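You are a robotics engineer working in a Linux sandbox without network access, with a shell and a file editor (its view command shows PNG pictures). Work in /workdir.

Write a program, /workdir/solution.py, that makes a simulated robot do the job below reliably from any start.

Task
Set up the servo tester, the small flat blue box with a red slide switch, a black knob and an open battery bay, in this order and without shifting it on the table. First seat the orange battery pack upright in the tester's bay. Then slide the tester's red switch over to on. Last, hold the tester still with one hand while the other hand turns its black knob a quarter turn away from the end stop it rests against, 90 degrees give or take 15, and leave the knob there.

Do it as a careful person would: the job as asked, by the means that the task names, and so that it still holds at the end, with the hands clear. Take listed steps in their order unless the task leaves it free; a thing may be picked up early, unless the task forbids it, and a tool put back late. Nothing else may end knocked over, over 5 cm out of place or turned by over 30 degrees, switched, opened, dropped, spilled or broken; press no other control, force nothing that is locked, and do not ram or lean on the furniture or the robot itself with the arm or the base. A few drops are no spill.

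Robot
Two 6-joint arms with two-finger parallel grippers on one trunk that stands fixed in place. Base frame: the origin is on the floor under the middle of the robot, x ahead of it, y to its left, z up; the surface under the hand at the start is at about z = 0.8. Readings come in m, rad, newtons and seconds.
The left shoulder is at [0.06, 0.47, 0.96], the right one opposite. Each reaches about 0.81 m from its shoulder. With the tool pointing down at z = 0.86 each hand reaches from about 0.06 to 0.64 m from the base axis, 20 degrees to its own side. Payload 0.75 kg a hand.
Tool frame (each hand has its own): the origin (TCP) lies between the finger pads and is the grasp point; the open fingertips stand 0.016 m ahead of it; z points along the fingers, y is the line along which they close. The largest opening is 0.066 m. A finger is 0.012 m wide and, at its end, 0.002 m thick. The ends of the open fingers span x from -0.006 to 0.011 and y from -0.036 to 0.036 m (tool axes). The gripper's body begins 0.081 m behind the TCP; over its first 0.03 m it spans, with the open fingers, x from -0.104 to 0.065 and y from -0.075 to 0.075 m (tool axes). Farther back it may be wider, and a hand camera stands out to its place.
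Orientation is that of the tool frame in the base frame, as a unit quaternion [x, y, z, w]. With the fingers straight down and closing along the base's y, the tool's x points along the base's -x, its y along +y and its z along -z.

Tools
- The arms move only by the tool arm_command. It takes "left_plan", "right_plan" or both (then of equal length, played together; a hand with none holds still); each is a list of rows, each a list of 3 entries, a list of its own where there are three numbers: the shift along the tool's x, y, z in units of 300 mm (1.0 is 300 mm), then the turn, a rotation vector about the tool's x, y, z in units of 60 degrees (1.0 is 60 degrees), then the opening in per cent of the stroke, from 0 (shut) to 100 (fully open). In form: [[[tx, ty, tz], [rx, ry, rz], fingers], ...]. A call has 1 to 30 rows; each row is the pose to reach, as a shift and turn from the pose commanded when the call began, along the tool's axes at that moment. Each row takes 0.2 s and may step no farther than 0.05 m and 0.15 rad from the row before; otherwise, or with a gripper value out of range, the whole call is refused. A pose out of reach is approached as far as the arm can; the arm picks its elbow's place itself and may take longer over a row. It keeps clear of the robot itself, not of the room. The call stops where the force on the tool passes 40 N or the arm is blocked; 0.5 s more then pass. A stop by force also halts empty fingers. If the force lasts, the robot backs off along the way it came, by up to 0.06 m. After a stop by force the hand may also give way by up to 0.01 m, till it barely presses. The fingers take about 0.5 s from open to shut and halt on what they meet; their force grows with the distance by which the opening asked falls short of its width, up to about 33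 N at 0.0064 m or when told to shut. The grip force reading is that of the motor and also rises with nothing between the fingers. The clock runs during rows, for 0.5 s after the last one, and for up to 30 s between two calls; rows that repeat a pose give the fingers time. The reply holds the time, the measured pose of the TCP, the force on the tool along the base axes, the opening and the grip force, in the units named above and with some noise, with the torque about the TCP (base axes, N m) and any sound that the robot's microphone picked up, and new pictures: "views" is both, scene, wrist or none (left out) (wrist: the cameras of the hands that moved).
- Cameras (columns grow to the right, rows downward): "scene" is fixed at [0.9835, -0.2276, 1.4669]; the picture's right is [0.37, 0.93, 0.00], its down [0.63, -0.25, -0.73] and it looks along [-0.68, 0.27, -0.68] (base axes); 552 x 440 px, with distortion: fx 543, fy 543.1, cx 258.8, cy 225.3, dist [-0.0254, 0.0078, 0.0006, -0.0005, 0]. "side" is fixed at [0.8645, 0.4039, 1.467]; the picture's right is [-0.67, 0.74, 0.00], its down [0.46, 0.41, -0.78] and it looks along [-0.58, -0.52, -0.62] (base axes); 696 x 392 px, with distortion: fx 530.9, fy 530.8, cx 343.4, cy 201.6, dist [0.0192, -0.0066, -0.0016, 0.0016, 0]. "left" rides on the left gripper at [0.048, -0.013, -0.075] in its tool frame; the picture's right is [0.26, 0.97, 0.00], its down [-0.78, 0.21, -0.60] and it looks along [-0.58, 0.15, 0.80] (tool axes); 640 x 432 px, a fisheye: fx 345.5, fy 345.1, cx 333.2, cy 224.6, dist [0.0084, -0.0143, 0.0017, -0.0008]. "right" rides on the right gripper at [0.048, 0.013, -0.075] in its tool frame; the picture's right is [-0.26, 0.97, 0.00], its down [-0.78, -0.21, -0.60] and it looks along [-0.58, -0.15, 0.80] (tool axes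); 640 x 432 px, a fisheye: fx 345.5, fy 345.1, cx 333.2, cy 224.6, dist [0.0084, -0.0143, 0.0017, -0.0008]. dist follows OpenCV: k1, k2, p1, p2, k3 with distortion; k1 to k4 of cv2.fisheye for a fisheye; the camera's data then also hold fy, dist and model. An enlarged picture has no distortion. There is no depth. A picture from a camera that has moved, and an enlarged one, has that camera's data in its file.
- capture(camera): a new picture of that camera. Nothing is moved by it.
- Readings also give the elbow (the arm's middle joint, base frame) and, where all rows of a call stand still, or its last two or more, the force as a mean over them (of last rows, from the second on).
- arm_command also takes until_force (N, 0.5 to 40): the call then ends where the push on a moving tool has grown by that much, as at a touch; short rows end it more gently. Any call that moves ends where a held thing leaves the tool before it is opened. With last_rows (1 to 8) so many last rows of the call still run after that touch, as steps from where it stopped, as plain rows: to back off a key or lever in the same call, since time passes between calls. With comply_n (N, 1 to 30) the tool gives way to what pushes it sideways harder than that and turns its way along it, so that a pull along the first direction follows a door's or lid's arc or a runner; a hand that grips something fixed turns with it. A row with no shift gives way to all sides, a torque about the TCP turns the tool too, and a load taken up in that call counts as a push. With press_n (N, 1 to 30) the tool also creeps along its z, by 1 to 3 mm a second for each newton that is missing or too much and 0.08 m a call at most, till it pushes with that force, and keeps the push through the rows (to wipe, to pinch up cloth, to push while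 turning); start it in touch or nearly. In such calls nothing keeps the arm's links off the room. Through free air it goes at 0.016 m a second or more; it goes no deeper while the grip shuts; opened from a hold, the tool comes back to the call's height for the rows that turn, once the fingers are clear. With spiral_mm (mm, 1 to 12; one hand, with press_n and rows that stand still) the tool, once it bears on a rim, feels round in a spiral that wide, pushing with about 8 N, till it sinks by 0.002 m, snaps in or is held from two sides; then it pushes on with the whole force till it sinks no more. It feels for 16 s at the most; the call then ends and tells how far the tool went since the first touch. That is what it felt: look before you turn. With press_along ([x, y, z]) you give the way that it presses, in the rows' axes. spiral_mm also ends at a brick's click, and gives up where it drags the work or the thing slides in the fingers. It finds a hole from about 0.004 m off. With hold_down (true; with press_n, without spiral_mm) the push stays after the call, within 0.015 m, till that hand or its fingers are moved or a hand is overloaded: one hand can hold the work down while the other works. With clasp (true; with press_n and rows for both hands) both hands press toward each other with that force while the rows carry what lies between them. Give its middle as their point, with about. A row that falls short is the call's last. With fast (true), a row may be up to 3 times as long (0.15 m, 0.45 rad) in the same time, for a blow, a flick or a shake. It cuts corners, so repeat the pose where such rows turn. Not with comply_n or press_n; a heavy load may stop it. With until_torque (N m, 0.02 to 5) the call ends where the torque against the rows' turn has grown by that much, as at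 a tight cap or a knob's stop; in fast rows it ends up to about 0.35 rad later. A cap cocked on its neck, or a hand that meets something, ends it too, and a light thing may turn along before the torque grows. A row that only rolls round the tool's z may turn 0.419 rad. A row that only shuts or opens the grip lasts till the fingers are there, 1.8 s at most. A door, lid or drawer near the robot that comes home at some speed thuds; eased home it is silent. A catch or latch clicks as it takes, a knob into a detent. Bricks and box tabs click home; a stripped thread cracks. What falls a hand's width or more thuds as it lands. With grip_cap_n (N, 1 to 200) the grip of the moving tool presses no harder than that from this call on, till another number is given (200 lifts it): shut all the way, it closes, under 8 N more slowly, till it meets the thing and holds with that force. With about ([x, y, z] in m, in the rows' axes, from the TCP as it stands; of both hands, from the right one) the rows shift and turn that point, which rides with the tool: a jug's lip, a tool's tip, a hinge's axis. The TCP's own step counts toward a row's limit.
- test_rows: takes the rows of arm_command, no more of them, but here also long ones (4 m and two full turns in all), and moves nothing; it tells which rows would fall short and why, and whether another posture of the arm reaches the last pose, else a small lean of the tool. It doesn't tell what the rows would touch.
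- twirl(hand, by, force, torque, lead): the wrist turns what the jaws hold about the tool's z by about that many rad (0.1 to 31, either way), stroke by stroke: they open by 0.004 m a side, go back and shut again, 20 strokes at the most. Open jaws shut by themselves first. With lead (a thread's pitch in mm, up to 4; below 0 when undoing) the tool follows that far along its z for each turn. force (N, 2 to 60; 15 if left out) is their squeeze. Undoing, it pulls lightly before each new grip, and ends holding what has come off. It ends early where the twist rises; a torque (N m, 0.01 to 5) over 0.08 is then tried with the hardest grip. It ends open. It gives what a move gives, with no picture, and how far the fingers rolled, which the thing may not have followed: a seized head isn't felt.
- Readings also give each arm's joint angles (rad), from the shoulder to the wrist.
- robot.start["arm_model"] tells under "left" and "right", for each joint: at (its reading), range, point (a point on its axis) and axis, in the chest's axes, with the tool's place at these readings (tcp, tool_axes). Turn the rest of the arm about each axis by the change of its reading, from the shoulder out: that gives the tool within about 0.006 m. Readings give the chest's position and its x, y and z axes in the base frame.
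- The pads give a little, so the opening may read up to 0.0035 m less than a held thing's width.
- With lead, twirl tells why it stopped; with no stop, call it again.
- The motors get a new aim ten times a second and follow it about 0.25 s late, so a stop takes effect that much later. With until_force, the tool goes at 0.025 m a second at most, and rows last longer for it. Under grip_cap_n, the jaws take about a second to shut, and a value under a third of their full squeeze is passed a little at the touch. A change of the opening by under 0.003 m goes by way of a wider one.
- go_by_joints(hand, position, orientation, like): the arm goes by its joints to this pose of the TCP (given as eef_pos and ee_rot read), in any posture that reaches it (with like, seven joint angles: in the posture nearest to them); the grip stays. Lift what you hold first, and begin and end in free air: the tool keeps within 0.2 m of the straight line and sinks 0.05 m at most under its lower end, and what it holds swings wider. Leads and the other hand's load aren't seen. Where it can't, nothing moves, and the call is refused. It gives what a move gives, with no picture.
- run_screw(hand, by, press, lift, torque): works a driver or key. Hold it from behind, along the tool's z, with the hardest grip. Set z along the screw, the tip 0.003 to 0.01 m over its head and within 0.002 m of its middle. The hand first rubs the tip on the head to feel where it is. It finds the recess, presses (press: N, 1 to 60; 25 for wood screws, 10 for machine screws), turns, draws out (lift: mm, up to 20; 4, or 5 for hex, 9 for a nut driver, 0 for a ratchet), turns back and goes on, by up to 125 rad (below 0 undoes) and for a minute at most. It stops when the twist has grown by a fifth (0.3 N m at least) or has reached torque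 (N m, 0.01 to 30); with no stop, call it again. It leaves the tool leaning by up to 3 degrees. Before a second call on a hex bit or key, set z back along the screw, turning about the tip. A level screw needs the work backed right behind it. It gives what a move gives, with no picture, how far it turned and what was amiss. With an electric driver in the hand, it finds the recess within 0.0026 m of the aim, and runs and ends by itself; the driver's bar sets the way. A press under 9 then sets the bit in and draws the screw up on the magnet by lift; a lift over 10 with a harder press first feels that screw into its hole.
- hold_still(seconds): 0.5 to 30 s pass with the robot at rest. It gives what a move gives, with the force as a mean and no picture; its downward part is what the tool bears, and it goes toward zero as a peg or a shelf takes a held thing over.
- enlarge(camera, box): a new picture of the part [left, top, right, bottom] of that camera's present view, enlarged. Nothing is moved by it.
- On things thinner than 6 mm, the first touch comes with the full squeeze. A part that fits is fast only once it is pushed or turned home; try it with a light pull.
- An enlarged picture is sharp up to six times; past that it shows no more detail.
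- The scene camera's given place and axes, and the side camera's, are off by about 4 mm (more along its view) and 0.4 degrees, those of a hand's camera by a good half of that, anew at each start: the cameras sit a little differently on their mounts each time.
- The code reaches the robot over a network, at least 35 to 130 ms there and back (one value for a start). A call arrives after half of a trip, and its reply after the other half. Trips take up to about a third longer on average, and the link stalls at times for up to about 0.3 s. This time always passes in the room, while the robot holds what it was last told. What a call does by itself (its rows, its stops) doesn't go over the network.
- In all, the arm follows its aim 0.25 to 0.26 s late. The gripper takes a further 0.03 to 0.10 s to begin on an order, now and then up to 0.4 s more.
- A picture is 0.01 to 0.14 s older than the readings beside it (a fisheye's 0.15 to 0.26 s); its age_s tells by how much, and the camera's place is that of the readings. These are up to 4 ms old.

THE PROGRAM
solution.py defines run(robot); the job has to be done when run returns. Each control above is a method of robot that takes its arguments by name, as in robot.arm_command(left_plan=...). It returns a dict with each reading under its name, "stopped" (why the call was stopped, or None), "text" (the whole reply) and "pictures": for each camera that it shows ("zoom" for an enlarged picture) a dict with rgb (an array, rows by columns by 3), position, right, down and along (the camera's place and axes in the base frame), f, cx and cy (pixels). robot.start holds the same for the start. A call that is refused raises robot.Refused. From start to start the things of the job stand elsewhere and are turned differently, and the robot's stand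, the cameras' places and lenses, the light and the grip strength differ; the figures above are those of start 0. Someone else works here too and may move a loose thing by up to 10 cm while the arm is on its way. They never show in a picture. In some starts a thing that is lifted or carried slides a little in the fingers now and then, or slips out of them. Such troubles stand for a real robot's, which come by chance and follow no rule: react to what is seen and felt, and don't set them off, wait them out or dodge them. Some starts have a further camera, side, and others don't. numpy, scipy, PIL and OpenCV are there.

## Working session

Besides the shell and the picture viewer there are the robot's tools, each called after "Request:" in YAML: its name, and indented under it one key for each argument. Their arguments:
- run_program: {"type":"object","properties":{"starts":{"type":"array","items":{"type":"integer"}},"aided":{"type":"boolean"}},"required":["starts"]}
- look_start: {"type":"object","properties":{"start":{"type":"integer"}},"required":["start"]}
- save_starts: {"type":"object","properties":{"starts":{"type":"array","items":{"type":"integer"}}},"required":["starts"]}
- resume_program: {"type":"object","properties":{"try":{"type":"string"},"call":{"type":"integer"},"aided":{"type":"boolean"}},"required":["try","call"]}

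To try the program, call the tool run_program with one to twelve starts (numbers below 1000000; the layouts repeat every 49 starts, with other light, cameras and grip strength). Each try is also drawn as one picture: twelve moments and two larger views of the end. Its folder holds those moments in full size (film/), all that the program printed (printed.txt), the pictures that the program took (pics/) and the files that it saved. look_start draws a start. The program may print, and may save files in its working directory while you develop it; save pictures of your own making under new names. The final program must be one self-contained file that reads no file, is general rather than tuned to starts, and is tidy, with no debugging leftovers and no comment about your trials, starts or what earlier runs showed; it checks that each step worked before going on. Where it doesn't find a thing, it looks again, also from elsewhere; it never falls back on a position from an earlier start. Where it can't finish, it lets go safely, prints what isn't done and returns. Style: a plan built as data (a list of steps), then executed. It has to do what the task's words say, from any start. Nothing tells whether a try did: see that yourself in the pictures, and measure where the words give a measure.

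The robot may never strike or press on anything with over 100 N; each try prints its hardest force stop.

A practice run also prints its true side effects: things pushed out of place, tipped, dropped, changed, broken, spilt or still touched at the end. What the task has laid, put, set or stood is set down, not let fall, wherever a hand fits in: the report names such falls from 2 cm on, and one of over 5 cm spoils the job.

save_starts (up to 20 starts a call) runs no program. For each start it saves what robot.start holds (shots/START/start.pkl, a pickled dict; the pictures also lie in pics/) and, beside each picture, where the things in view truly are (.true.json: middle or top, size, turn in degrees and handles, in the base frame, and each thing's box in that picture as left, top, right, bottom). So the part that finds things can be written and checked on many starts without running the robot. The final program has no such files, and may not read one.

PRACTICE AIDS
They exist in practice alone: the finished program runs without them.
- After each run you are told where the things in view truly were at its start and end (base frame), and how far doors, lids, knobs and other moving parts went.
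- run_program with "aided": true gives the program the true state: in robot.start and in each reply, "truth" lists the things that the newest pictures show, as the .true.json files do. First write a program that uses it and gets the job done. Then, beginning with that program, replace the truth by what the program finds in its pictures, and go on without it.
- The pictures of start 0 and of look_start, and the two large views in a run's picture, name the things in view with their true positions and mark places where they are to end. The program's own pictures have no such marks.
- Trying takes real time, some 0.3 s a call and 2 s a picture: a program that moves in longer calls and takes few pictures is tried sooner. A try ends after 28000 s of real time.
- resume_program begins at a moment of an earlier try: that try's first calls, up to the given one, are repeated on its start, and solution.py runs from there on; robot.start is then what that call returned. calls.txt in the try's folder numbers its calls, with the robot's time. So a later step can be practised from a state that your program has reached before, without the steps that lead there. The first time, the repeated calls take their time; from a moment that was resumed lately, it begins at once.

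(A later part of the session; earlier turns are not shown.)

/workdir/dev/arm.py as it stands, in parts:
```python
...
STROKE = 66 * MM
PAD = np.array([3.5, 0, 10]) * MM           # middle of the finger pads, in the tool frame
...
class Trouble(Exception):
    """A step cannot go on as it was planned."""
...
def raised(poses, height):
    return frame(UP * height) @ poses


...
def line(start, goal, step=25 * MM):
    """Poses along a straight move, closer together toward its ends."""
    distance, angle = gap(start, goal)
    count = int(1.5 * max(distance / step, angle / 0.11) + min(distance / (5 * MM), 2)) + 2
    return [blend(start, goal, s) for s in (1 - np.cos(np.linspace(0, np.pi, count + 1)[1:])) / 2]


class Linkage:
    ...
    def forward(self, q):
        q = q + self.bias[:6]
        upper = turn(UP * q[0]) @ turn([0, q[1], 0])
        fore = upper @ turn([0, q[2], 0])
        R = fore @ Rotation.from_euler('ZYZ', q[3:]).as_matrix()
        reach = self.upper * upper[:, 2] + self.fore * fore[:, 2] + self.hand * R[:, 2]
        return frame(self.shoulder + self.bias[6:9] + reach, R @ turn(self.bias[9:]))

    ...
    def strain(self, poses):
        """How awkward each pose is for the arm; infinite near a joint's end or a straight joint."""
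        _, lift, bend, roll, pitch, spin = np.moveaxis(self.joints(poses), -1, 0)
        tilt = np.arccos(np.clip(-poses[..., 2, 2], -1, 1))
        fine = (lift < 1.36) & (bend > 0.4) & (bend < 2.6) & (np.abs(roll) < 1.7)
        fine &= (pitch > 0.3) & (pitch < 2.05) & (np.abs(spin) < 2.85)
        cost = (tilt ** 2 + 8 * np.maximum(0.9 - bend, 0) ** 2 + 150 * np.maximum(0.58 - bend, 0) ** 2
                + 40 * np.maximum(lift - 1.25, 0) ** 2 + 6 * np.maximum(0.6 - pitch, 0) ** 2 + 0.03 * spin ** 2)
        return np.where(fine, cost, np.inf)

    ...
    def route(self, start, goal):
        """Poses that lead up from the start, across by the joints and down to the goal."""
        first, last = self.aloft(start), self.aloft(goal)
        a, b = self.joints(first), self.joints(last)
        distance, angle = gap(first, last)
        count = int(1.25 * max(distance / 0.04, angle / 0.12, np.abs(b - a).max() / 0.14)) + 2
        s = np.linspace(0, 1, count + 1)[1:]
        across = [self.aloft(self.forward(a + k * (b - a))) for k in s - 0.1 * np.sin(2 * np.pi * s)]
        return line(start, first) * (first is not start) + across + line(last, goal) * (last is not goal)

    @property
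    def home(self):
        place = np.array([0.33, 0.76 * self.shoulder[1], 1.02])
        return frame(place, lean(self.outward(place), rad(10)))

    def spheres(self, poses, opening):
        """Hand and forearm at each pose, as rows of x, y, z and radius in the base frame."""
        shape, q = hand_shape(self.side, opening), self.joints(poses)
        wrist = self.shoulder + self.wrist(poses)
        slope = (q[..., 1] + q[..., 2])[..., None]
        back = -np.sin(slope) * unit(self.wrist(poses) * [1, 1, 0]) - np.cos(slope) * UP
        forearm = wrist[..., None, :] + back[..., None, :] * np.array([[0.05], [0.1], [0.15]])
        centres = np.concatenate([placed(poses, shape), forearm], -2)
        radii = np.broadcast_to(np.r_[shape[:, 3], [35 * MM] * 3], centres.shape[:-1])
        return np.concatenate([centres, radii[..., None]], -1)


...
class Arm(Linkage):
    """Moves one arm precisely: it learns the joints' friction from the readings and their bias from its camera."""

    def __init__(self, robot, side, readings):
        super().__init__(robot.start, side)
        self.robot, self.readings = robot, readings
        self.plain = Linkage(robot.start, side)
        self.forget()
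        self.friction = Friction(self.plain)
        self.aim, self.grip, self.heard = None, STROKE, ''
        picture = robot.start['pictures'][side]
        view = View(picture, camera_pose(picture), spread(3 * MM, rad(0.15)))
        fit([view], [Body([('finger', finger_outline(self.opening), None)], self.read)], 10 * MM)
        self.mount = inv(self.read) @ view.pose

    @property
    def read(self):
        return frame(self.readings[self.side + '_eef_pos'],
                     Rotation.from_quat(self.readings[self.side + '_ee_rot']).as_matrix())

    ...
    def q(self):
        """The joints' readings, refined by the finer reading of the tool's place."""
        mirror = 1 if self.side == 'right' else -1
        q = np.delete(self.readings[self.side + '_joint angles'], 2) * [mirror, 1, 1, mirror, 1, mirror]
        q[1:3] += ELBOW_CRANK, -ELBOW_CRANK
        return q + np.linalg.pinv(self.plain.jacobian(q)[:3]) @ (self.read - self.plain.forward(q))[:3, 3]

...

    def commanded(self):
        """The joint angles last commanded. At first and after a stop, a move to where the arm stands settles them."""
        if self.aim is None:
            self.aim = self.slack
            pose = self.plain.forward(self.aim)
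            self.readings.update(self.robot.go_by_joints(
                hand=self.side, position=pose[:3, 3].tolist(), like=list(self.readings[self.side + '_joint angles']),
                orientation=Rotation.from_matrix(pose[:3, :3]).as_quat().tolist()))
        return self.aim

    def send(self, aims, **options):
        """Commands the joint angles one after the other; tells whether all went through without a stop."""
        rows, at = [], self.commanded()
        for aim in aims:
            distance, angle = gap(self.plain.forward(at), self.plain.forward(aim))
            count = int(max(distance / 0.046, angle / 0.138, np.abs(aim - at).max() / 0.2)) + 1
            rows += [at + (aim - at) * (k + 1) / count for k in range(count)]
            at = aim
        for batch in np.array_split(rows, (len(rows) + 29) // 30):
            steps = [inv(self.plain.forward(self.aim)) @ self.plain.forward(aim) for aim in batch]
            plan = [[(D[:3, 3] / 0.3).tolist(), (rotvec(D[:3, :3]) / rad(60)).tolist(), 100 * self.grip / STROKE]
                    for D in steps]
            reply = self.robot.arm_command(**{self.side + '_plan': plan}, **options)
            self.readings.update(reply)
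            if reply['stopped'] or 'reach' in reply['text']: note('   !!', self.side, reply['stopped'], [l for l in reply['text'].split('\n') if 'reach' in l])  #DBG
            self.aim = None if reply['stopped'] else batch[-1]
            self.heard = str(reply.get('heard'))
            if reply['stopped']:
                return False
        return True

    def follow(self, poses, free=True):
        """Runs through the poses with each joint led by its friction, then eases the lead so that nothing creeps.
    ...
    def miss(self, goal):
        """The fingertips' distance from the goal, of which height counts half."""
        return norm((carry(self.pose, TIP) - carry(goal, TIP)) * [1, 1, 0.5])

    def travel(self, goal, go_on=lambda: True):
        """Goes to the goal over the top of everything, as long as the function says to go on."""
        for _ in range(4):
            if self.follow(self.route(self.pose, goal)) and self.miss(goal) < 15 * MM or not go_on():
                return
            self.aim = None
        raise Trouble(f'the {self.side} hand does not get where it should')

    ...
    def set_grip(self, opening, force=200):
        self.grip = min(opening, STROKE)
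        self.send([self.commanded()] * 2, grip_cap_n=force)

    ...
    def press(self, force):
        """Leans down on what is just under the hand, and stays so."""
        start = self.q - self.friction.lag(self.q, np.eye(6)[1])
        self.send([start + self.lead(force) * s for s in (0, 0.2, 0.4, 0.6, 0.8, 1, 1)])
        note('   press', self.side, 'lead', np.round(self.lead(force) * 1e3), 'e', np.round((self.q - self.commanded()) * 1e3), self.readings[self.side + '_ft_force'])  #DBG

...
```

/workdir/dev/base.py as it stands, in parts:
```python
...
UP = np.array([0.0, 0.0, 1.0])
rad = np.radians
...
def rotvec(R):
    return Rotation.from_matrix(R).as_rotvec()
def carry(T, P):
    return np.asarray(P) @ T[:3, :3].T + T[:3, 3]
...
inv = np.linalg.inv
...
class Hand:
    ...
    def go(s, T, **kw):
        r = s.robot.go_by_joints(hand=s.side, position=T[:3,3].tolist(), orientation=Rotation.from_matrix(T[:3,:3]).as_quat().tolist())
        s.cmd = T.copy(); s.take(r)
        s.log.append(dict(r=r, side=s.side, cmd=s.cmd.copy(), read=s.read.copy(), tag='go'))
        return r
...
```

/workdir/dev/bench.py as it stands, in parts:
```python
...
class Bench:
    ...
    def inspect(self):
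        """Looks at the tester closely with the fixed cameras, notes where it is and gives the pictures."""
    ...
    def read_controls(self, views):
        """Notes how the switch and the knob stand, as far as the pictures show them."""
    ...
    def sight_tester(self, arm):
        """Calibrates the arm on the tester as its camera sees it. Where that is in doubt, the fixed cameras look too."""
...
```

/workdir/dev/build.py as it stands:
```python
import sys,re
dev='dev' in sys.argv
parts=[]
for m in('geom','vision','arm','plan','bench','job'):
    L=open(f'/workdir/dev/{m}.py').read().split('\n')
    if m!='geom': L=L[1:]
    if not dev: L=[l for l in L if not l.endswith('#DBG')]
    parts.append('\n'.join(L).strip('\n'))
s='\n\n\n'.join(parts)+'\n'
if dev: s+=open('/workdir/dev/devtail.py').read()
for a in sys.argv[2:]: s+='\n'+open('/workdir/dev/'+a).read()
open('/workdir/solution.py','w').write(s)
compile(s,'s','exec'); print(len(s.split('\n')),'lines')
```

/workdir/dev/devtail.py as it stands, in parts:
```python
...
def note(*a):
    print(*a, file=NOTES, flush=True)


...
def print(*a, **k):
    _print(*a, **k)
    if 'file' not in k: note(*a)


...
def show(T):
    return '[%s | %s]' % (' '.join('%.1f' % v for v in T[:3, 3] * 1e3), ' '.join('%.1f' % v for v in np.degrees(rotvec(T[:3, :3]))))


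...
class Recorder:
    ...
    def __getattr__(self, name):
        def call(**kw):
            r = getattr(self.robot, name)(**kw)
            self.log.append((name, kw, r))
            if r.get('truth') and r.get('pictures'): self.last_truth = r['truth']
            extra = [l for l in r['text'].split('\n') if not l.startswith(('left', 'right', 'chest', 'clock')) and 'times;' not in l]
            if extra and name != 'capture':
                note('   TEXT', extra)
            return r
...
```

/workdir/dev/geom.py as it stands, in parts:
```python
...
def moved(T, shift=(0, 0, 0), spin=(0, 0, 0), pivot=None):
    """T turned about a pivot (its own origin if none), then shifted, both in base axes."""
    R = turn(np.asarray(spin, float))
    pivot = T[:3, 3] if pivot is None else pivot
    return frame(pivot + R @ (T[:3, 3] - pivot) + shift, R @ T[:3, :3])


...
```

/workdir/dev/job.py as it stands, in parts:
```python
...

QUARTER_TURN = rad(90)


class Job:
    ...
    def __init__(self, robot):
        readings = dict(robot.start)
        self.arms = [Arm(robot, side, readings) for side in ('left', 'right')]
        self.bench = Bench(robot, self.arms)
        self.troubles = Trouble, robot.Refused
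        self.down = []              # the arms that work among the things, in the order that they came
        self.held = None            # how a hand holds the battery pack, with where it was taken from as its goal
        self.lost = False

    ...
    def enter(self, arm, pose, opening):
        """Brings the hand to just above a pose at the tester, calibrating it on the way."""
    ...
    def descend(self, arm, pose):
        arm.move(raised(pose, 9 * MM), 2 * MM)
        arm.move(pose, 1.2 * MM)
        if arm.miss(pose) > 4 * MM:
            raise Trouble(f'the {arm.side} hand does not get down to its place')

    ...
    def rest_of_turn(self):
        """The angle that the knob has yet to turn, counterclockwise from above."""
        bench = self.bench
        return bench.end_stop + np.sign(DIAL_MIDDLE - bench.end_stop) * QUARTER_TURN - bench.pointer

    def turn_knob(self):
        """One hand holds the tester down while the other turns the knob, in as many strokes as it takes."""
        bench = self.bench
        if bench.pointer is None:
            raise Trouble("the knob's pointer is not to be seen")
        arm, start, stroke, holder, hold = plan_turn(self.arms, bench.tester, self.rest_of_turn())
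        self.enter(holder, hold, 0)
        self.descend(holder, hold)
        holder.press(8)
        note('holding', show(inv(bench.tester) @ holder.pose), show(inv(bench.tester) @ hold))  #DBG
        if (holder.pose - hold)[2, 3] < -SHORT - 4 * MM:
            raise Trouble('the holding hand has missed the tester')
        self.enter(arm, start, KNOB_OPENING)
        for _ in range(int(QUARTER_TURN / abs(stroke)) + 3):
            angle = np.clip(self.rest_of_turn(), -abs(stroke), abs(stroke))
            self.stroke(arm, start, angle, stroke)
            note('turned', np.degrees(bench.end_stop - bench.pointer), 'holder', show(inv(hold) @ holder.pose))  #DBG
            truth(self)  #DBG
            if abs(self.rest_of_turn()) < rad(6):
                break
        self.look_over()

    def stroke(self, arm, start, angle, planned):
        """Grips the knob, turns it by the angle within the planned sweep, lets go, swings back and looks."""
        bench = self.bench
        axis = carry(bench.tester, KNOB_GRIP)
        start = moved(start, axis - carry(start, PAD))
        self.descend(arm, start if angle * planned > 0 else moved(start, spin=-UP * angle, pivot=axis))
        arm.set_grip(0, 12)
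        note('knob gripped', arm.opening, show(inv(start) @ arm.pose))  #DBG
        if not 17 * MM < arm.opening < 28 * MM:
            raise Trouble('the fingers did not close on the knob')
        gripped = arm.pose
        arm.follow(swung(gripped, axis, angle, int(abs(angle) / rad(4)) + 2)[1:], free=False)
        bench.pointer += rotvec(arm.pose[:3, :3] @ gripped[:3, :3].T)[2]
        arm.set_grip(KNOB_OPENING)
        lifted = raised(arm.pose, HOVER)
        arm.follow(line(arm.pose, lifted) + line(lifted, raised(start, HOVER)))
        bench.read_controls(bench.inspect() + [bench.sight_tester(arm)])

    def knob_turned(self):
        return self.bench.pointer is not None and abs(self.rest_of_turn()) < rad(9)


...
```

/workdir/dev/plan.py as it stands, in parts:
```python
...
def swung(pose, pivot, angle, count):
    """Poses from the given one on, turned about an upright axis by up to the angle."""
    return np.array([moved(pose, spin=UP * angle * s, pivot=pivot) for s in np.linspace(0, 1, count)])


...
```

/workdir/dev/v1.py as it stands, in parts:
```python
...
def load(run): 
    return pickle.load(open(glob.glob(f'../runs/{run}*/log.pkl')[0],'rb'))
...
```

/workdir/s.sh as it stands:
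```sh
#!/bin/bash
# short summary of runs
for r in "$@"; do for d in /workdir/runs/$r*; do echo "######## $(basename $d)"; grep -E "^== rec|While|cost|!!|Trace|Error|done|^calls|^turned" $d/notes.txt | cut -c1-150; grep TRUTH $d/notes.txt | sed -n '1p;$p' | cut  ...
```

View /workdir/runs/014_start13/film.png

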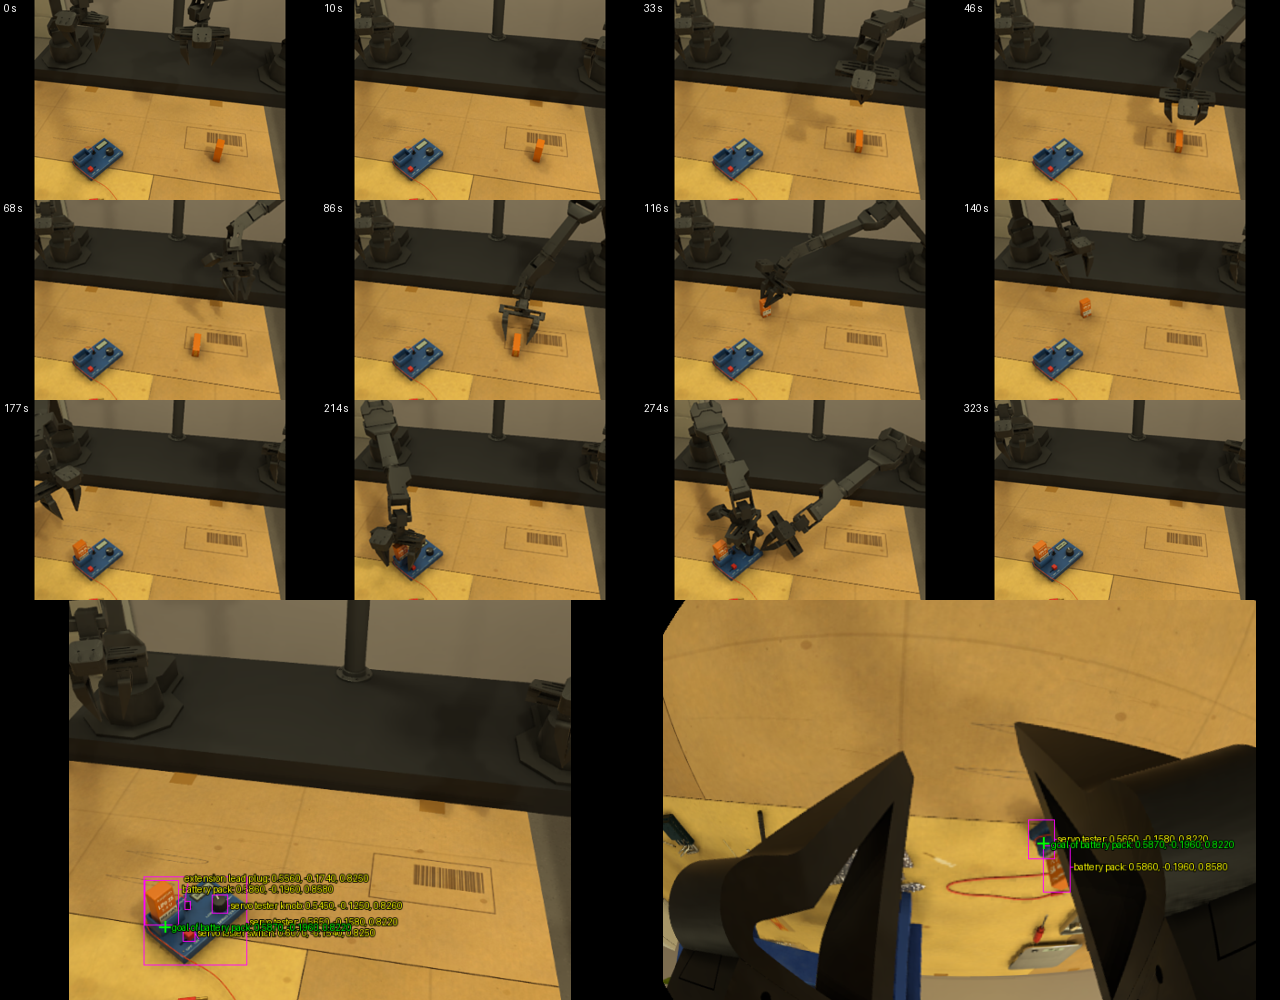

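```bash
cd /workdir; python3 - <<'E'
import pickle
d=pickle.load(open('runs/014_start28/log.pkl','rb'))
for i,(n,kw,r) in enumerate(d['log']):
    if 'clock' in r and (225<r['clock']<236 or r['clock']>259):
        print(i,n,[k for k in kw][:1],r['clock'],r['left_eef_pos'],r['left_ft_force'],r['left_joint angles'],'STOP' if r['stopped'] else '', r['right_joint angles'][3], r['right_ft_force'])
E
```

```text
133 arm_command ['right_plan'] 226.5 [0.5553, -0.0538, 0.8406] [-0.2, -0.2, 18.7] [0.716, 1.04, 0.0, 0.888, 0.902, 0.468, -1.025]  0.628 [-10.4, -6.4, 1.2]
134 arm_command ['right_plan'] 228.5 [0.5553, -0.0538, 0.8406] [-0.3, 0.6, 18.7] [0.716, 1.04, 0.0, 0.888, 0.902, 0.468, -1.025]  0.602 [-23.5, -12.2, 0.0]
135 arm_command ['right_plan'] 230.1 [0.5551, -0.0543, 0.8416] [-1.4, 0.8, 1.1] [0.716, 1.04, 0.0, 0.888, 0.913, 0.468, -1.038] STOP 0.623 [-15.2, -8.6, -1.9]
136 go_by_joints ['hand'] 230.8 [0.555, -0.0545, 0.8417] [10.1, -7.4, -0.6] [0.716, 1.04, 0.0, 0.888, 0.918, 0.468, -1.042]  0.616 [-27.3, -15.1, -1.5]
137 arm_command ['right_plan'] 232.2 [0.555, -0.0544, 0.8414] [9.5, -6.5, -1.3] [0.716, 1.04, 0.0, 0.89, 0.92, 0.468, -1.042]  0.621 [18.4, 9.7, 4.1]
138 arm_command ['right_plan'] 234.4 [0.5549, -0.0542, 0.8413] [7.0, -6.8, -0.3] [0.716, 1.04, 0.0, 0.892, 0.92, 0.466, -1.042]  0.826 [22.8, 13.9, 4.8]
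139 arm_command ['right_plan'] 235.5 [0.555, -0.0542, 0.8414] [7.0, -4.5, -0.3] [0.714, 1.04, 0.0, 0.892, 0.922, 0.466, -1.042]  0.824 [-18.8, -10.9, -2.1]
153 arm_command ['right_plan'] 260.3 [0.555, -0.0534, 0.8411] [1.2, 0.5, 0.9] [0.714, 1.038, 0.0, 0.895, 0.923, 0.464, -1.042]  0.56 [23.6, 12.6, 0.1]
157 arm_command ['right_plan'] 261.7 [0.555, -0.0534, 0.8411] [0.7, -0.3, -0.6] [0.714, 1.038, 0.0, 0.895, 0.923, 0.464, -1.042]  0.565 [25.3, 14.3, 2.0]
158 arm_command ['right_plan'] 264.3 [0.555, -0.0534, 0.8411] [0.5, -0.5, 0.0] [0.714, 1.038, 0.0, 0.895, 0.923, 0.464, -1.042] STOP 0.585 [-30.0, -17.3, -2.0]
159 go_by_joints ['hand'] 265.1 [0.555, -0.0534, 0.8411] [1.1, -0.4, -0.6] [0.714, 1.038, 0.0, 0.895, 0.923, 0.464, -1.042]  0.586 [4.7, 3.2, -0.2]
160 arm_command ['right_plan'] 266.2 [0.555, -0.0534, 0.8411] [0.6, -0.4, -1.0] [0.714, 1.038, 0.0, 0.895, 0.923, 0.464, -1.044] STOP 0.599 [-31.0, -17.3, -3.3]
161 go_by_joints ['hand'] 267.0 [0.555, -0.0533, 0.8411] [0.3, 0.2, -0.3] [0.714, 1.038, 0.0, 0.895, 0.922, 0.464, -1.044]  0.609 [25.6, 14.3, 3.2]
162 arm_command ['right_plan'] 268.1 [0.555, -0.0533, 0.8411] [1.0, 0.3, 0.0] [0.714, 1.038, 0.0, 0.895, 0.922, 0.464, -1.044] STOP 0.62 [-31.4, -16.4, -4.3]
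163 go_by_joints ['hand'] 268.9 [0.555, -0.0533, 0.8411] [-0.2, -0.6, 0.7] [0.714, 1.038, 0.0, 0.895, 0.922, 0.464, -1.044]  0.614 [-10.9, -6.5, -4.6]
164 arm_command ['right_plan'] 270.0 [0.555, -0.0533, 0.8411] [0.3, -0.2, 0.7] [0.714, 1.038, 0.0, 0.895, 0.922, 0.464, -1.044] STOP 0.639 [-29.7, -16.3, -3.6]
165 go_by_joints ['hand'] 270.8 [0.555, -0.0533, 0.8411] [1.0, 0.3, 0.3] [0.714, 1.038, 0.0, 0.895, 0.922, 0.464, -1.044]  0.646 [24.5, 13.8, 3.2]
166 arm_command ['right_plan'] 272.1 [0.555, -0.0533, 0.8411] [1.1, -0.7, 0.7] [0.714, 1.038, 0.0, 0.895, 0.922, 0.464, -1.044] STOP 0.675 [-31.7, -17.1, -3.7]
167 go_by_joints ['hand'] 272.9 [0.555, -0.0533, 0.8411] [0.6, -0.8, 0.2] [0.714, 1.038, 0.0, 0.895, 0.922, 0.464, -1.044]  0.677 [23.4, 13.2, 3.2]
168 arm_command ['right_plan'] 274.0 [0.555, -0.0533, 0.8411] [0.5, -0.7, 0.0] [0.714, 1.038, 0.0, 0.895, 0.922, 0.464, -1.044] STOP 0.709 [-30.9, -16.8, -4.3]
169 go_by_joints ['hand'] 274.8 [0.555, -0.0533, 0.8411] [1.1, -0.7, 1.2] [0.714, 1.038, 0.0, 0.895, 0.922, 0.464, -1.044]  0.709 [21.7, 11.2, 2.0]
170 arm_command ['right_plan'] 280.2 [0.555, -0.0533, 0.8411] [-0.5, -0.2, 0.1] [0.714, 1.037, 0.0, 0.895, 0.922, 0.464, -1.044]  2.049 [-0.5, 0.2, -3.7]
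171 arm_command ['left_plan'] 281.3 [0.561, -0.0567, 0.8786] [6.1, -4.8, -7.0] [0.71, 0.99, 0.0, 0.897, 0.965, 0.456, -1.075]  2.047 [0.1, -0.4, -4.3]
172 arm_command ['left_plan'] 286.2 [0.5031, 0.0542, 0.9879] [3.0, -1.5, -1.8] [0.609, 0.419, 0.0, 1.627, 1.532, 0.454, -1.719]  2.046 [0.4, 0.9, -2.5]
173 arm_command ['left_plan'] 291.6 [0.3319, 0.3653, 1.0353] [3.8, -3.7, 1.6] [0.3, -0.391, 0.0, 2.07, 0.106, 1.201, -0.052]  2.046 [1.7, 1.0, -1.2]
```

```bash
cd /workdir/dev
python3 - <<'E'
s=open('arm.py').read()
s=s.replace("150 * np.maximum(0.58 - bend, 0) ** 2","120 * np.maximum(0.62 - bend, 0) ** 2")
s=s.replace('''    """Moves one arm precisely: it learns the joints' friction from the readings and their bias from its camera."""

    def __init__(self, robot, side, readings):
        super().__init__(robot.start, side)
        self.robot, self.readings = robot, readings
''','''    """Moves one arm precisely: it learns the joints' friction from the readings and their bias from its camera.

    Both arms share the latest readings, and the aims: the joint angles last commanded, which any stop voids."""

    def __init__(self, robot, side, readings, aims):
        super().__init__(robot.start, side)
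        self.robot, self.readings, self.aims = robot, readings, aims
''')
s=s.replace("self.aim, self.grip, self.heard = None, STROKE, ''","self.grip, self.heard = STROKE, ''")
old=s[s.index("    def commanded(self):"):s.index("    def send(self")]
new='''    @property
    def settled(self):
        return self.side in self.aims

    def commanded(self):
        """The joint angles last commanded. Where they are not known, a move to where the arm stands settles them."""
        if not self.settled:
            aim = self.slack
            pose = self.plain.forward(aim)
            self.readings.update(self.robot.go_by_joints(
                hand=self.side, position=pose[:3, 3].tolist(), like=list(self.readings[self.side + '_joint angles']),
                orientation=Rotation.from_matrix(pose[:3, :3]).as_quat().tolist()))
            self.aims[self.side] = aim
        return self.aims[self.side]

'''
s=s.replace(old,new)
s=s.replace("inv(self.plain.forward(self.aim)) @ self.plain.forward(aim) for aim in batch","inv(self.plain.forward(self.commanded())) @ self.plain.forward(aim) for aim in batch")
s=s.replace('''            self.aim = None if reply['stopped'] else batch[-1]
            self.heard = str(reply.get('heard'))
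            if reply['stopped']:
                return False
''','''            self.aims[self.side], self.heard = batch[-1], str(reply.get('heard'))
            if reply['stopped']:
                self.aims.clear()
                return False
''')
s=s.replace('''        for _ in range(4):
            if self.follow(self.route(self.pose, goal)) and self.miss(goal) < 15 * MM or not go_on():
                return
            self.aim = None
''','''        for _ in range(8):
            if self.follow(self.route(self.pose, goal)) and self.miss(goal) < 15 * MM or not go_on():
                return
            self.aims.pop(self.side, None)
''')
open('arm.py','w').write(s)
s=open('job.py').read()
s=s.replace('''        readings = dict(robot.start)
        self.arms = [Arm(robot, side, readings) for side''','''        readings, aims = dict(robot.start), {}
        self.arms = [Arm(robot, side, readings, aims) for side''')
s=s.replace('''        holder.press(8)
        note('holding', show(inv(bench.tester) @ holder.pose), show(inv(bench.tester) @ hold))  #DBG
        if (holder.pose - hold)[2, 3] < -SHORT - 4 * MM:
            raise Trouble('the holding hand has missed the tester')
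        self.enter(arm, start, KNOB_OPENING)
        for _ in range(int(QUARTER_TURN / abs(stroke)) + 3):
            angle = np.clip(self.rest_of_turn(), -abs(stroke), abs(stroke))
            self.stroke(arm, start, angle, stroke)
''','''        holder.press(HOLD_FORCE)
        note('holding', show(inv(bench.tester) @ holder.pose), show(inv(bench.tester) @ hold))  #DBG
        self.check_hold(holder, hold)
        self.enter(arm, start, KNOB_OPENING)
        for _ in range(int(QUARTER_TURN / abs(stroke)) + 3):
            angle = np.clip(self.rest_of_turn(), -abs(stroke), abs(stroke))
            axis = carry(bench.tester, KNOB_GRIP)
            start = moved(start, (axis - carry(start, PAD)) * [1, 1, 0])
            self.descend(arm, start if angle * stroke > 0 else moved(start, spin=-UP * angle, pivot=axis))
            self.check_hold(holder, hold)
            self.twist(arm, axis, angle)
            lifted = raised(arm.pose, HOVER)
            arm.follow(line(arm.pose, lifted) + line(lifted, raised(start, HOVER)))
            bench.read_controls(bench.inspect() + [bench.sight_tester(arm)])
''')
old=s[s.index("    def stroke(self"):s.index("    def knob_turned")]
new='''    def check_hold(self, holder, hold):
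        """Makes sure that the holding hand bears on the tester; a stop of either arm takes its push off."""
        if not holder.settled:
            holder.press(HOLD_FORCE)
        if (holder.pose - hold)[2, 3] < -SHORT - 4 * MM:
            raise Trouble('the holding hand has missed the tester')

    def twist(self, arm, axis, angle):
        """Grips the knob, turns it by the angle and lets go."""
        arm.set_grip(0, 12)
        note('knob gripped', arm.opening, np.round((carry(arm.pose, PAD) - axis) * 1e3, 1), 'bend %.2f' % arm.q[2])  #DBG
        if not 17 * MM < arm.opening < 28 * MM:
            raise Trouble('the fingers did not close on the knob')
        gripped = arm.pose
        arm.follow(swung(gripped, axis, angle, int(abs(angle) / rad(4)) + 2)[1:], free=False)
        self.bench.pointer += rotvec(arm.pose[:3, :3] @ gripped[:3, :3].T)[2]
        arm.set_grip(KNOB_OPENING)

'''
s=s.replace(old,new)
s=s.replace("QUARTER_TURN = rad(90)\n","QUARTER_TURN = rad(90)\nHOLD_FORCE = 9\n")
open('job.py','w').write(s)
s=open('devtail.py').read()
s=s.replace("and 'times;' not in l]","and 'times;' not in l and 'stops so far' not in l]")
open('devtail.py','w').write(s)
E
grep -n "self\.aim\b" *.py | grep -v base.py; python3 build.py dev
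```

```text
1646 lines
```

Request:
run_program:
  starts: [77,49,37,39,32,23]
  aided: true

```text
start 77: the program ran to its end; ended at 297 s after 183 calls; force stops 1, the hardest at 40 N; side effects: none; picture: runs/021_start77/film.png
truly, at the start (base frame, m): battery pack middle [0.325, 0.14, 0.836], turned 162.0 degrees; servo tester bay top [0.527, -0.163, 0.822], turned 65.0 degrees; servo tester switch middle [0.566, -0.19, 0.825], slid to 0.0 (shut 0.0, open 0.012); servo tester middle [0.563, -0.138, 0.822], turned 65.0 degrees; servo tester knob middle [0.593, -0.115, 0.826], turned to -70.0 degrees (shut -70.0, open 70.0)
truly, at the end (base frame, m): battery pack middle [0.533, -0.166, 0.858], turned 69.0 degrees; servo tester bay top [0.533, -0.165, 0.822], turned 69.0 degrees; servo tester switch middle [0.577, -0.178, 0.825], slid to 0.012 (shut 0.0, open 0.012); servo tester middle [0.567, -0.137, 0.822], turned 69.0 degrees; servo tester knob middle [0.596, -0.112, 0.826], turned to 19.9 degrees (shut -70.0, open 70.0); extension lead plug middle [0.55, -0.131, 0.825], turned 69.0 degrees
truly, parts that move: servo tester switch slides from 0 (shut) to 12 (open) mm: 0 at the start, 0 to 12 on the way, 12 at the end; servo tester knob turns from -70 (shut) to 70 (open) degrees: -70 at the start, -70 to 19.9 on the way, 19.9 at the end; servo tester bay contact slides from 0 (shut) to 2 (open) mm: -0 at the start, -0 to -0 on the way, -0 at the end; throttle knob turns from -60 (shut) to 60 (open) degrees: -60 at the start, -60 to -60 on the way, -60 at the end; thrust stand arming switch slides from 0 (shut) to 12 (open) mm: 0 at the start, 0 to 0 on the way, 0 at the end; second folding propeller half turns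 from 0 (shut) to 85 (open) degrees: -0 at the start, -0 to -0 on the way, -0 at the end; port aileron turns from -18 (shut) to 18 (open) degrees: 0 at the start, 0 to 0 on the way, 0 at the end
While trying to seat the battery pack in the bay: the battery pack does not go down.
All steps are done.
calls 183 pictures 73 clock 297.1

start 49: the program ran to its end; ended at 252 s after 131 calls; force stops 0; side effects: none; picture: runs/021_start49/film.png
truly, at the start (base frame, m): battery pack middle [0.489, 0.146, 0.836], turned -95.0 degrees; servo tester bay top [0.548, -0.033, 0.822], turned 14.0 degrees; servo tester switch middle [0.551, -0.079, 0.825], slid to 0.0 (shut 0.0, open 0.012); servo tester middle [0.59, -0.045, 0.822], turned 14.0 degrees; servo tester knob middle [0.627, -0.054, 0.826], turned to -70.0 degrees (shut -70.0, open 70.0)
truly, at the end (base frame, m): battery pack middle [0.547, -0.034, 0.858], turned -165.0 degrees; servo tester bay top [0.547, -0.034, 0.822], turned 15.0 degrees; servo tester switch middle [0.563, -0.077, 0.825], slid to 0.012 (shut 0.0, open 0.012); servo tester middle [0.59, -0.045, 0.822], turned 15.0 degrees; servo tester knob middle [0.627, -0.054, 0.826], turned to 21.7 degrees (shut -70.0, open 70.0)
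truly, parts that move: servo tester switch slides from 0 (shut) to 12 (open) mm: 0 at the start, 0 to 12 on the way, 12 at the end; servo tester knob turns from -70 (shut) to 70 (open) degrees: -70 at the start, -70 to 21.7 on the way, 21.7 at the end; servo tester bay contact slides from 0 (shut) to 2 (open) mm: -0 at the start, -0 to -0 on the way, -0 at the end; throttle knob turns from -60 (shut) to 60 (open) degrees: -60 at the start, -60 to -60 on the way, -60 at the end; thrust stand arming switch slides from 0 (shut) to 12 (open) mm: 0 at the start, 0 to 0 on the way, 0 at the end
All steps are done.
calls 131 pictures 49 clock 252.0

start 37: the program ran to its end; ended at 222 s after 113 calls; force stops 0; side effects: none; picture: runs/021_start37/film.png
truly, at the start (base frame, m): battery pack middle [0.314, 0.077, 0.836], turned 93.0 degrees; servo tester bay top [0.535, 0.0, 0.822], turned -9.0 degrees; servo tester switch middle [0.52, -0.044, 0.825], slid to 0.0 (shut 0.0, open 0.012); servo tester middle [0.569, -0.028, 0.822], turned -9.0 degrees; servo tester knob middle [0.6, -0.051, 0.826], turned to -70.0 degrees (shut -70.0, open 70.0); extension lead plug middle [0.572, -0.01, 0.825], turned -9.0 degrees
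truly, at the end (base frame, m): battery pack middle [0.534, -0.002, 0.858], turned 170.0 degrees; servo tester bay top [0.535, 0.0, 0.822], turned -9.0 degrees; servo tester switch middle [0.532, -0.046, 0.825], slid to 0.012 (shut 0.0, open 0.012); servo tester middle [0.569, -0.028, 0.822], turned -9.0 degrees; servo tester knob middle [0.6, -0.051, 0.826], turned to 20.6 degrees (shut -70.0, open 70.0); banana plug middle [0.694, -0.221, 0.803], turned 107.0 degrees
truly, parts that move: servo tester switch slides from 0 (shut) to 12 (open) mm: 0 at the start, 0 to 12 on the way, 12 at the end; servo tester knob turns from -70 (shut) to 70 (open) degrees: -70 at the start, -70 to 20.6 on the way, 20.6 at the end; thrust stand arming switch slides from 0 (shut) to 12 (open) mm: 0 at the start, 0 to 0 on the way, 0 at the end; throttle knob turns from -60 (shut) to 60 (open) degrees: -60 at the start, -60 to -60 on the way, -60 at the end; servo tester bay contact slides from 0 (shut) to 2 (open) mm: -0 at the start, -0 to -0 on the way, -0 at the end
All steps are done.
calls 113 pictures 44 clock 221.6

start 39: the program ran to its end; ended at 200 s after 114 calls; force stops 0; side effects: none; picture: runs/021_start39/film.png
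truly, at the start (base frame, m): battery pack middle [0.355, 0.116, 0.836], turned -14.0 degrees; servo tester bay top [0.485, -0.213, 0.822], turned -174.0 degrees; servo tester switch middle [0.488, -0.166, 0.825], slid to 0.0 (shut 0.0, open 0.012); servo tester middle [0.445, -0.195, 0.822], turned -174.0 degrees; servo tester knob middle [0.409, -0.181, 0.826], turned to -70.0 degrees (shut -70.0, open 70.0); extension lead plug middle [0.447, -0.213, 0.825], turned -174.0 degrees; servo extension lead middle [0.657, -0.122, 0.805]; banana plug middle [0.694, -0.171, 0.803], turned 107.0 degrees; test lead middle [0.758, -0.283, 0.802]; port aileron middle [0.801, -0.491, 1.086], turned to 0.0 degrees (shut -18.0, open 18.0); padded tail sleeve middle [0.735, -0.488, 0.805], turned -90.0 degrees; banana plug middle [0.774, -0.161, 0.803], turned 108.0 degrees
truly, at the end (base frame, m): battery pack middle [0.484, -0.212, 0.858], turned 6.0 degrees; servo tester bay top [0.484, -0.213, 0.822], turned -174.0 degrees; servo tester switch middle [0.476, -0.168, 0.825], slid to 0.012 (shut 0.0, open 0.012); servo tester middle [0.444, -0.195, 0.822], turned -174.0 degrees; servo tester knob middle [0.409, -0.181, 0.826], turned to 17.4 degrees (shut -70.0, open 70.0); extension lead plug middle [0.446, -0.213, 0.825], turned -174.0 degrees
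truly, parts that move: servo tester switch slides from 0 (shut) to 12 (open) mm: 0 at the start, 0 to 12 on the way, 12 at the end; servo tester knob turns from -70 (shut) to 70 (open) degrees: -70 at the start, -70 to 17.4 on the way, 17.4 at the end; port aileron turns from -18 (shut) to 18 (open) degrees: 0 at the start, 0 to 0 on the way, 0 at the end; servo tester bay contact slides from 0 (shut) to 2 (open) mm: -0 at the start, -0 to 2.1 on the way, 2 at the end; top table drawer unit drawer slides from 0 (shut) to 445 (open) mm: 0 at the start, 0 to 0 on the way, 0 at the end; throttle knob turns from -60 (shut) to 60 (open) degrees: -60 at the start, -60 to -60 on the way, -60 at the end; thrust stand arming switch slides from 0 (shut) to 12 (open) mm: 0 at the start, 0 to 0 on the way, 0 at the end; second table drawer unit drawer slides from 0 (shut) to 445 (open) mm: 0 at the start, 0 to 0 on the way, 0 at the end
All steps are done.
calls 114 pictures 44 clock 200.0

start 32: the program ran to its end; ended at 227 s after 126 calls; force stops 0; side effects: none; picture: runs/021_start32/film.png
truly, at the start (base frame, m): battery pack middle [0.326, 0.141, 0.836], turned -78.0 degrees; servo tester bay top [0.543, -0.051, 0.822], turned 98.0 degrees; servo tester switch middle [0.589, -0.052, 0.825], slid to 0.0 (shut 0.0, open 0.012); servo tester middle [0.559, -0.01, 0.822], turned 98.0 degrees; servo tester knob middle [0.572, 0.026, 0.826], turned to -70.0 degrees (shut -70.0, open 70.0); extension lead plug middle [0.541, -0.013, 0.825], turned 98.0 degrees; servo extension lead middle [0.673, 0.089, 0.831]
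truly, at the end (base frame, m): battery pack middle [0.542, -0.052, 0.858], turned -81.0 degrees; servo tester bay top [0.54, -0.052, 0.822], turned 99.0 degrees; servo tester switch middle [0.585, -0.041, 0.825], slid to 0.012 (shut 0.0, open 0.012); servo tester middle [0.556, -0.011, 0.822], turned 99.0 degrees; servo tester knob middle [0.569, 0.025, 0.826], turned to 18.7 degrees (shut -70.0, open 70.0); extension lead plug middle [0.538, -0.014, 0.825], turned 99.0 degrees
truly, parts that move: servo tester switch slides from 0 (shut) to 12 (open) mm: 0 at the start, 0 to 12 on the way, 12 at the end; servo tester knob turns from -70 (shut) to 70 (open) degrees: -70 at the start, -70 to 18.7 on the way, 18.7 at the end; servo tester bay contact slides from 0 (shut) to 2 (open) mm: -0 at the start, -0 to 2.1 on the way, 2 at the end; second folding propeller half turns from 0 (shut) to 85 (open) degrees: -0 at the start, -0 to -0 on the way, -0 at the end; throttle knob turns from -60 (shut) to 60 (open) degrees: -60 at the start, -60 to -60 on the way, -60 at the end; thrust stand arming switch slides from 0 (shut) to 12 (open) mm: 0 at the start, 0 to 0 on the way, 0 at the end
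All steps are done.
calls 126 pictures 47 clock 226.5

start 23: the program ran to its end; ended at 207 s after 118 calls; force stops 0; side effects: none; picture: runs/021_start23/film.png
truly, at the start (base frame, m): battery pack middle [0.442, 0.251, 0.836], turned -86.0 degrees; servo tester bay top [0.644, 0.08, 0.822], turned -121.0 degrees; servo tester switch middle [0.609, 0.111, 0.825], slid to 0.0 (shut 0.0, open 0.012); servo tester middle [0.606, 0.059, 0.822], turned -121.0 degrees; servo tester knob middle [0.573, 0.039, 0.826], turned to -70.0 degrees (shut -70.0, open 70.0); extension lead plug middle [0.621, 0.05, 0.825], turned -121.0 degrees
truly, at the end (base frame, m): battery pack middle [0.643, 0.081, 0.858], turned -120.0 degrees; servo tester bay top [0.644, 0.079, 0.822], turned -121.0 degrees; servo tester switch middle [0.602, 0.099, 0.825], slid to 0.012 (shut 0.0, open 0.012); servo tester middle [0.605, 0.058, 0.822], turned -121.0 degrees; servo tester knob middle [0.572, 0.038, 0.826], turned to 21.0 degrees (shut -70.0, open 70.0)
truly, parts that move: servo tester switch slides from 0 (shut) to 12 (open) mm: 0 at the start, 0 to 12 on the way, 12 at the end; servo tester knob turns from -70 (shut) to 70 (open) degrees: -70 at the start, -70 to 21 on the way, 21 at the end; throttle knob turns from -60 (shut) to 60 (open) degrees: -60 at the start, -60 to -60 on the way, -60 at the end; thrust stand arming switch slides from 0 (shut) to 12 (open) mm: 0 at the start, 0 to 0 on the way, 0 at the end; servo tester bay contact slides from 0 (shut) to 2 (open) mm: -0 at the start, -0 to 2.1 on the way, 2 at the end
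All steps are done.
calls 118 pictures 47 clock 206.4
```

```bash
cd /workdir; python3 - <<'E'
import pickle,glob
for r in sorted(glob.glob('runs/014_*')+glob.glob('runs/021_*')):
    d=pickle.load(open(r+'/log.pkl','rb'))
    seated=False; vals=[]
    for i,(n,kw,rep) in enumerate(d['log']):
        t={t['name']:t for t in rep.get('truth') or []}
        b=t.get('battery pack'); c=t.get('servo tester bay contact')
        if b and abs(b['centre'][2]-0.858)<0.0006 and b['tilt']<5: seated=True
        if seated and c: vals.append(c['now'])
    print(r,'listed after seating:',len(vals),sorted(set(vals)))
E
./s.sh 021
```

```text
runs/014_start10 listed after seating: 6 [0.0018, 0.002, 0.0021]
runs/014_start13 listed after seating: 9 [0.0018, 0.002, 0.0021]
runs/014_start17 listed after seating: 0 []
runs/014_start27 listed after seating: 35 [-0.0, 0.0019, 0.002, 0.0021]
runs/014_start28 listed after seating: 9 [0.0019, 0.002, 0.0021]
runs/014_start30 listed after seating: 7 [0.0016, 0.0018, 0.002, 0.0021]
runs/021_start23 listed after seating: 5 [0.0018, 0.002, 0.0021]
runs/021_start32 listed after seating: 7 [0.0002, 0.0006, 0.002, 0.0021]
runs/021_start37 listed after seating: 0 []
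runs/021_start39 listed after seating: 9 [0.0019, 0.002, 0.0021]
runs/021_start49 listed after seating: 0 []
runs/021_start77 listed after seating: 0 []
######## 021_start23
carry cost 2.2 l tilt48 bank -0 bend1.97 lift0.48 > l tilt48 bank -0 bend0.85 lift1.04 width 0.034000000000000016 seat
slide cost 0.4 l tilt36 bank  0 bend0.90 lift1.05 0 z [ 0.02  0.59 -0.81] tips [[-62.0, -18.0, 26.0], [-62.0, -18.0, 26.0]] room 19
turn cost 3.2 l tilt40 bank  0 bend0.81 lift1.12 -45 hold r tilt54 bank 53 bend0.80 lift1.19 [56. 41. 23.]
turned 45.09111018472191 holder [1.8 -4.5 0.7 | 0.2 0.2 1.2]
turned 90.43723596327041 holder [1.8 -4.5 0.5 | 0.2 0.2 1.1]
All steps are done.
calls 118 pictures 47 clock 206.4
 ry pack ([0.442, 0.251, 0.836], -86.0, 0);  switch 0.0;  tester ([0.606, 0.059, 0.822], -121.0, 0); er knob -70.0
 ry pack ([0.643, 0.081, 0.858], -120.0, 0);  switch 0.012;  tester ([0.605, 0.058, 0.822], -121.0, 0); er knob 21.0
######## 021_start32
carry cost 3.0 r tilt54 bank -0 bend0.95 lift1.07 > r tilt54 bank -0 bend0.72 lift1.14 width 0.022000000000000006 seat
slide cost 1.3 r tilt52 bank 43 bend0.84 lift1.17 0 z [ 0.74 -0.28 -0.62] tips [[-56.0, -29.0, 27.0], [-56.0, -29.0, 27.0]] room 15
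turn cost 3.1 l tilt45 bank -8 bend0.99 lift1.04 -45 hold r tilt40 bank 24 bend0.82 lift1.11 [-55. -35.  24.]
turned 47.9990791588517 holder [2.6 -2.4 1.0 | 0.2 0.1 0.2]
turned 87.91290373363132 holder [3.3 -2.2 0.4 | 0.2 0.3 0.2]
All steps are done.
calls 126 pictures 47 clock 226.5
 ry pack ([0.326, 0.141, 0.836], -78.0, 0);  switch 0.0;  tester ([0.559, -0.01, 0.822], 98.0, 0); er knob -70.0
 ry pack ([0.542, -0.052, 0.858], -81.0, 0);  switch 0.012;  tester ([0.556, -0.011, 0.822], 99.0, 0); er knob 18.7
######## 021_start37
carry cost 2.0 l tilt48 bank  0 bend1.94 lift0.51 > l tilt48 bank -0 bend0.87 lift1.03 width 0.022 seat
slide cost 0.2 r tilt24 bank  0 bend0.93 lift0.99 0 z [ 0.25  0.32 -0.91] tips [[-61.0, -19.0, 25.0], [-61.0, -19.0, 25.0]] room 17
turn cost 4.1 r tilt41 bank  8 bend0.69 lift1.17 -45 hold l tilt60 bank 17 bend0.96 lift1.14 [-55. -10.  25.]
turned 43.76549750295481 holder [3.2 0.8 0.2 | 0.2 0.5 0.3]
turned 90.3587195812478 holder [3.2 0.6 -0.0 | 0.3 0.5 0.2]
All steps are done.
calls 113 pictures 44 clock 221.6
 ry pack ([0.314, 0.077, 0.836], 93.0, 0);  switch 0.0;  tester ([0.569, -0.028, 0.822], -9.0, 0); er knob -70.0
 ry pack ([0.534, -0.002, 0.858], 170.0, 0);  switch 0.012;  tester ([0.569, -0.028, 0.822], -9.0, 0); er knob 20.6
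######## 021_start39
carry cost 1.0 r tilt30 bank  0 bend0.78 lift1.04 > r tilt30 bank -0 bend1.35 lift0.69 width 0.03400000000000001 seat
slide cost 0.2 r tilt 4 bank -3 bend0.97 lift0.94 0 z [-0.05 -0.05 -1.  ] tips [[-63.0, -25.0, 23.0], [-63.0, -25.0, 23.0]] room 9
turn cost 3.7 r tilt 4 bank  0 bend1.34 lift0.75 -45 hold l tilt54 bank 31 bend0.83 lift1.17 [ 57. -36.  25.]
turned 45.85341839135715 holder [2.2 -1.4 0.2 | 0.1 0.5 0.8]
turned 87.90428889411574 holder [2.9 -1.3 -0.0 | 0.1 0.6 0.8]
All steps are done.
calls 114 pictures 44 clock 200.0
 ry pack ([0.355, 0.116, 0.836], -14.0, 0);  switch 0.0;  tester ([0.445, -0.195, 0.822], -174.0, 0); er knob -70.0
 ry pack ([0.484, -0.212, 0.858], 6.0, 0);  switch 0.012;  tester ([0.444, -0.195, 0.822], -174.0, 0); er knob 17.4
######## 021_start49
carry cost 2.7 l tilt54 bank -0 bend1.71 lift0.68 > l tilt54 bank  0 bend0.79 lift1.11 width 0.034000000000000016 seat
slide cost 0.2 r tilt28 bank -0 bend1.05 lift0.94 0 z [ 0.43  0.19 -0.88] tips [[-60.0, -21.0, 25.0], [-60.0, -21.0, 25.0]] room 17
turn cost 5.9 r tilt56 bank  0 bend0.61 lift1.29 -22 hold l tilt54 bank-53 bend0.67 lift1.26 [44. 38. 23.]
turned 22.640669436139557 holder [0.9 3.6 0.7 | -0.4 0.4 -0.8]
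turned 44.90717338961115 holder [1.0 3.7 0.5 | -0.4 0.4 -0.8]
turned 68.3020370792939 holder [0.8 3.8 0.4 | -0.4 0.4 -0.9]
turned 91.76467440321896 holder [0.9 3.8 0.4 | -0.4 0.4 -0.9]
All steps are done.
calls 131 pictures 49 clock 252.0
 ry pack ([0.489, 0.146, 0.836], -95.0, 0);  switch 0.0;  tester ([0.59, -0.045, 0.822], 14.0, 0); er knob -70.0
 ry pack ([0.547, -0.034, 0.858], -165.0, 0);  switch 0.012;  tester ([0.59, -0.045, 0.822], 15.0, 0); er knob 21.7
######## 021_start77
carry cost 1.1 r tilt36 bank -0 bend0.85 lift1.02 > r tilt36 bank -0 bend1.11 lift0.85 width 0.034000000000000016 seat
While trying to seat the battery pack in the bay: the battery pack does not go down.
== recover
carry cost 0.7 r tilt36 bank -0 bend1.08 lift0.81 > r tilt36 bank -0 bend1.11 lift0.85 width 0.034000000000000016 seat
slide cost 0.4 r tilt24 bank  6 bend1.11 lift0.90 0 z [ 0.41  0.02 -0.91] tips [[-60.0, -24.0, 25.0], [-60.0, -24.0, 25.0]] room 13
turn cost 9.6 r tilt22 bank 16 bend0.59 lift1.17 -15 hold l tilt54 bank-31 bend0.68 lift1.25 [57. 36. 25.]
   !! right stopped in row 3 (right hand): the force on the tool passed its limit at 40 N (the readings are from after the stop); the commanded pose i
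turned -1.8216683521575472 holder [2.5 -0.1 0.9 | 0.2 0.3 -0.1]
turned 12.703783158159311 holder [3.4 0.2 0.8 | 0.3 0.7 -0.5]
turned 27.1404025554249 holder [3.0 0.3 1.1 | 0.3 0.7 -0.5]
turned 42.079557973268315 holder [2.9 0.3 1.2 | 0.3 0.7 -0.5]
turned 57.2263586235226 holder [2.8 0.4 1.3 | 0.3 0.6 -0.5]
turned 72.2766493458859 holder [2.7 0.5 1.2 | 0.3 0.6 -0.5]
turned 88.87318495296012 holder [2.7 0.5 1.2 | 0.3 0.6 -0.5]
All steps are done.
calls 183 pictures 73 clock 297.1
 ry pack ([0.325, 0.14, 0.836], 162.0, 0);  switch 0.0;  tester ([0.563, -0.138, 0.822], 65.0, 0); er knob -70.0
 ry pack ([0.533, -0.166, 0.858], 69.0, 0);  switch 0.012;  tester ([0.567, -0.137, 0.822], 69.0, 0); er knob 19.9
```

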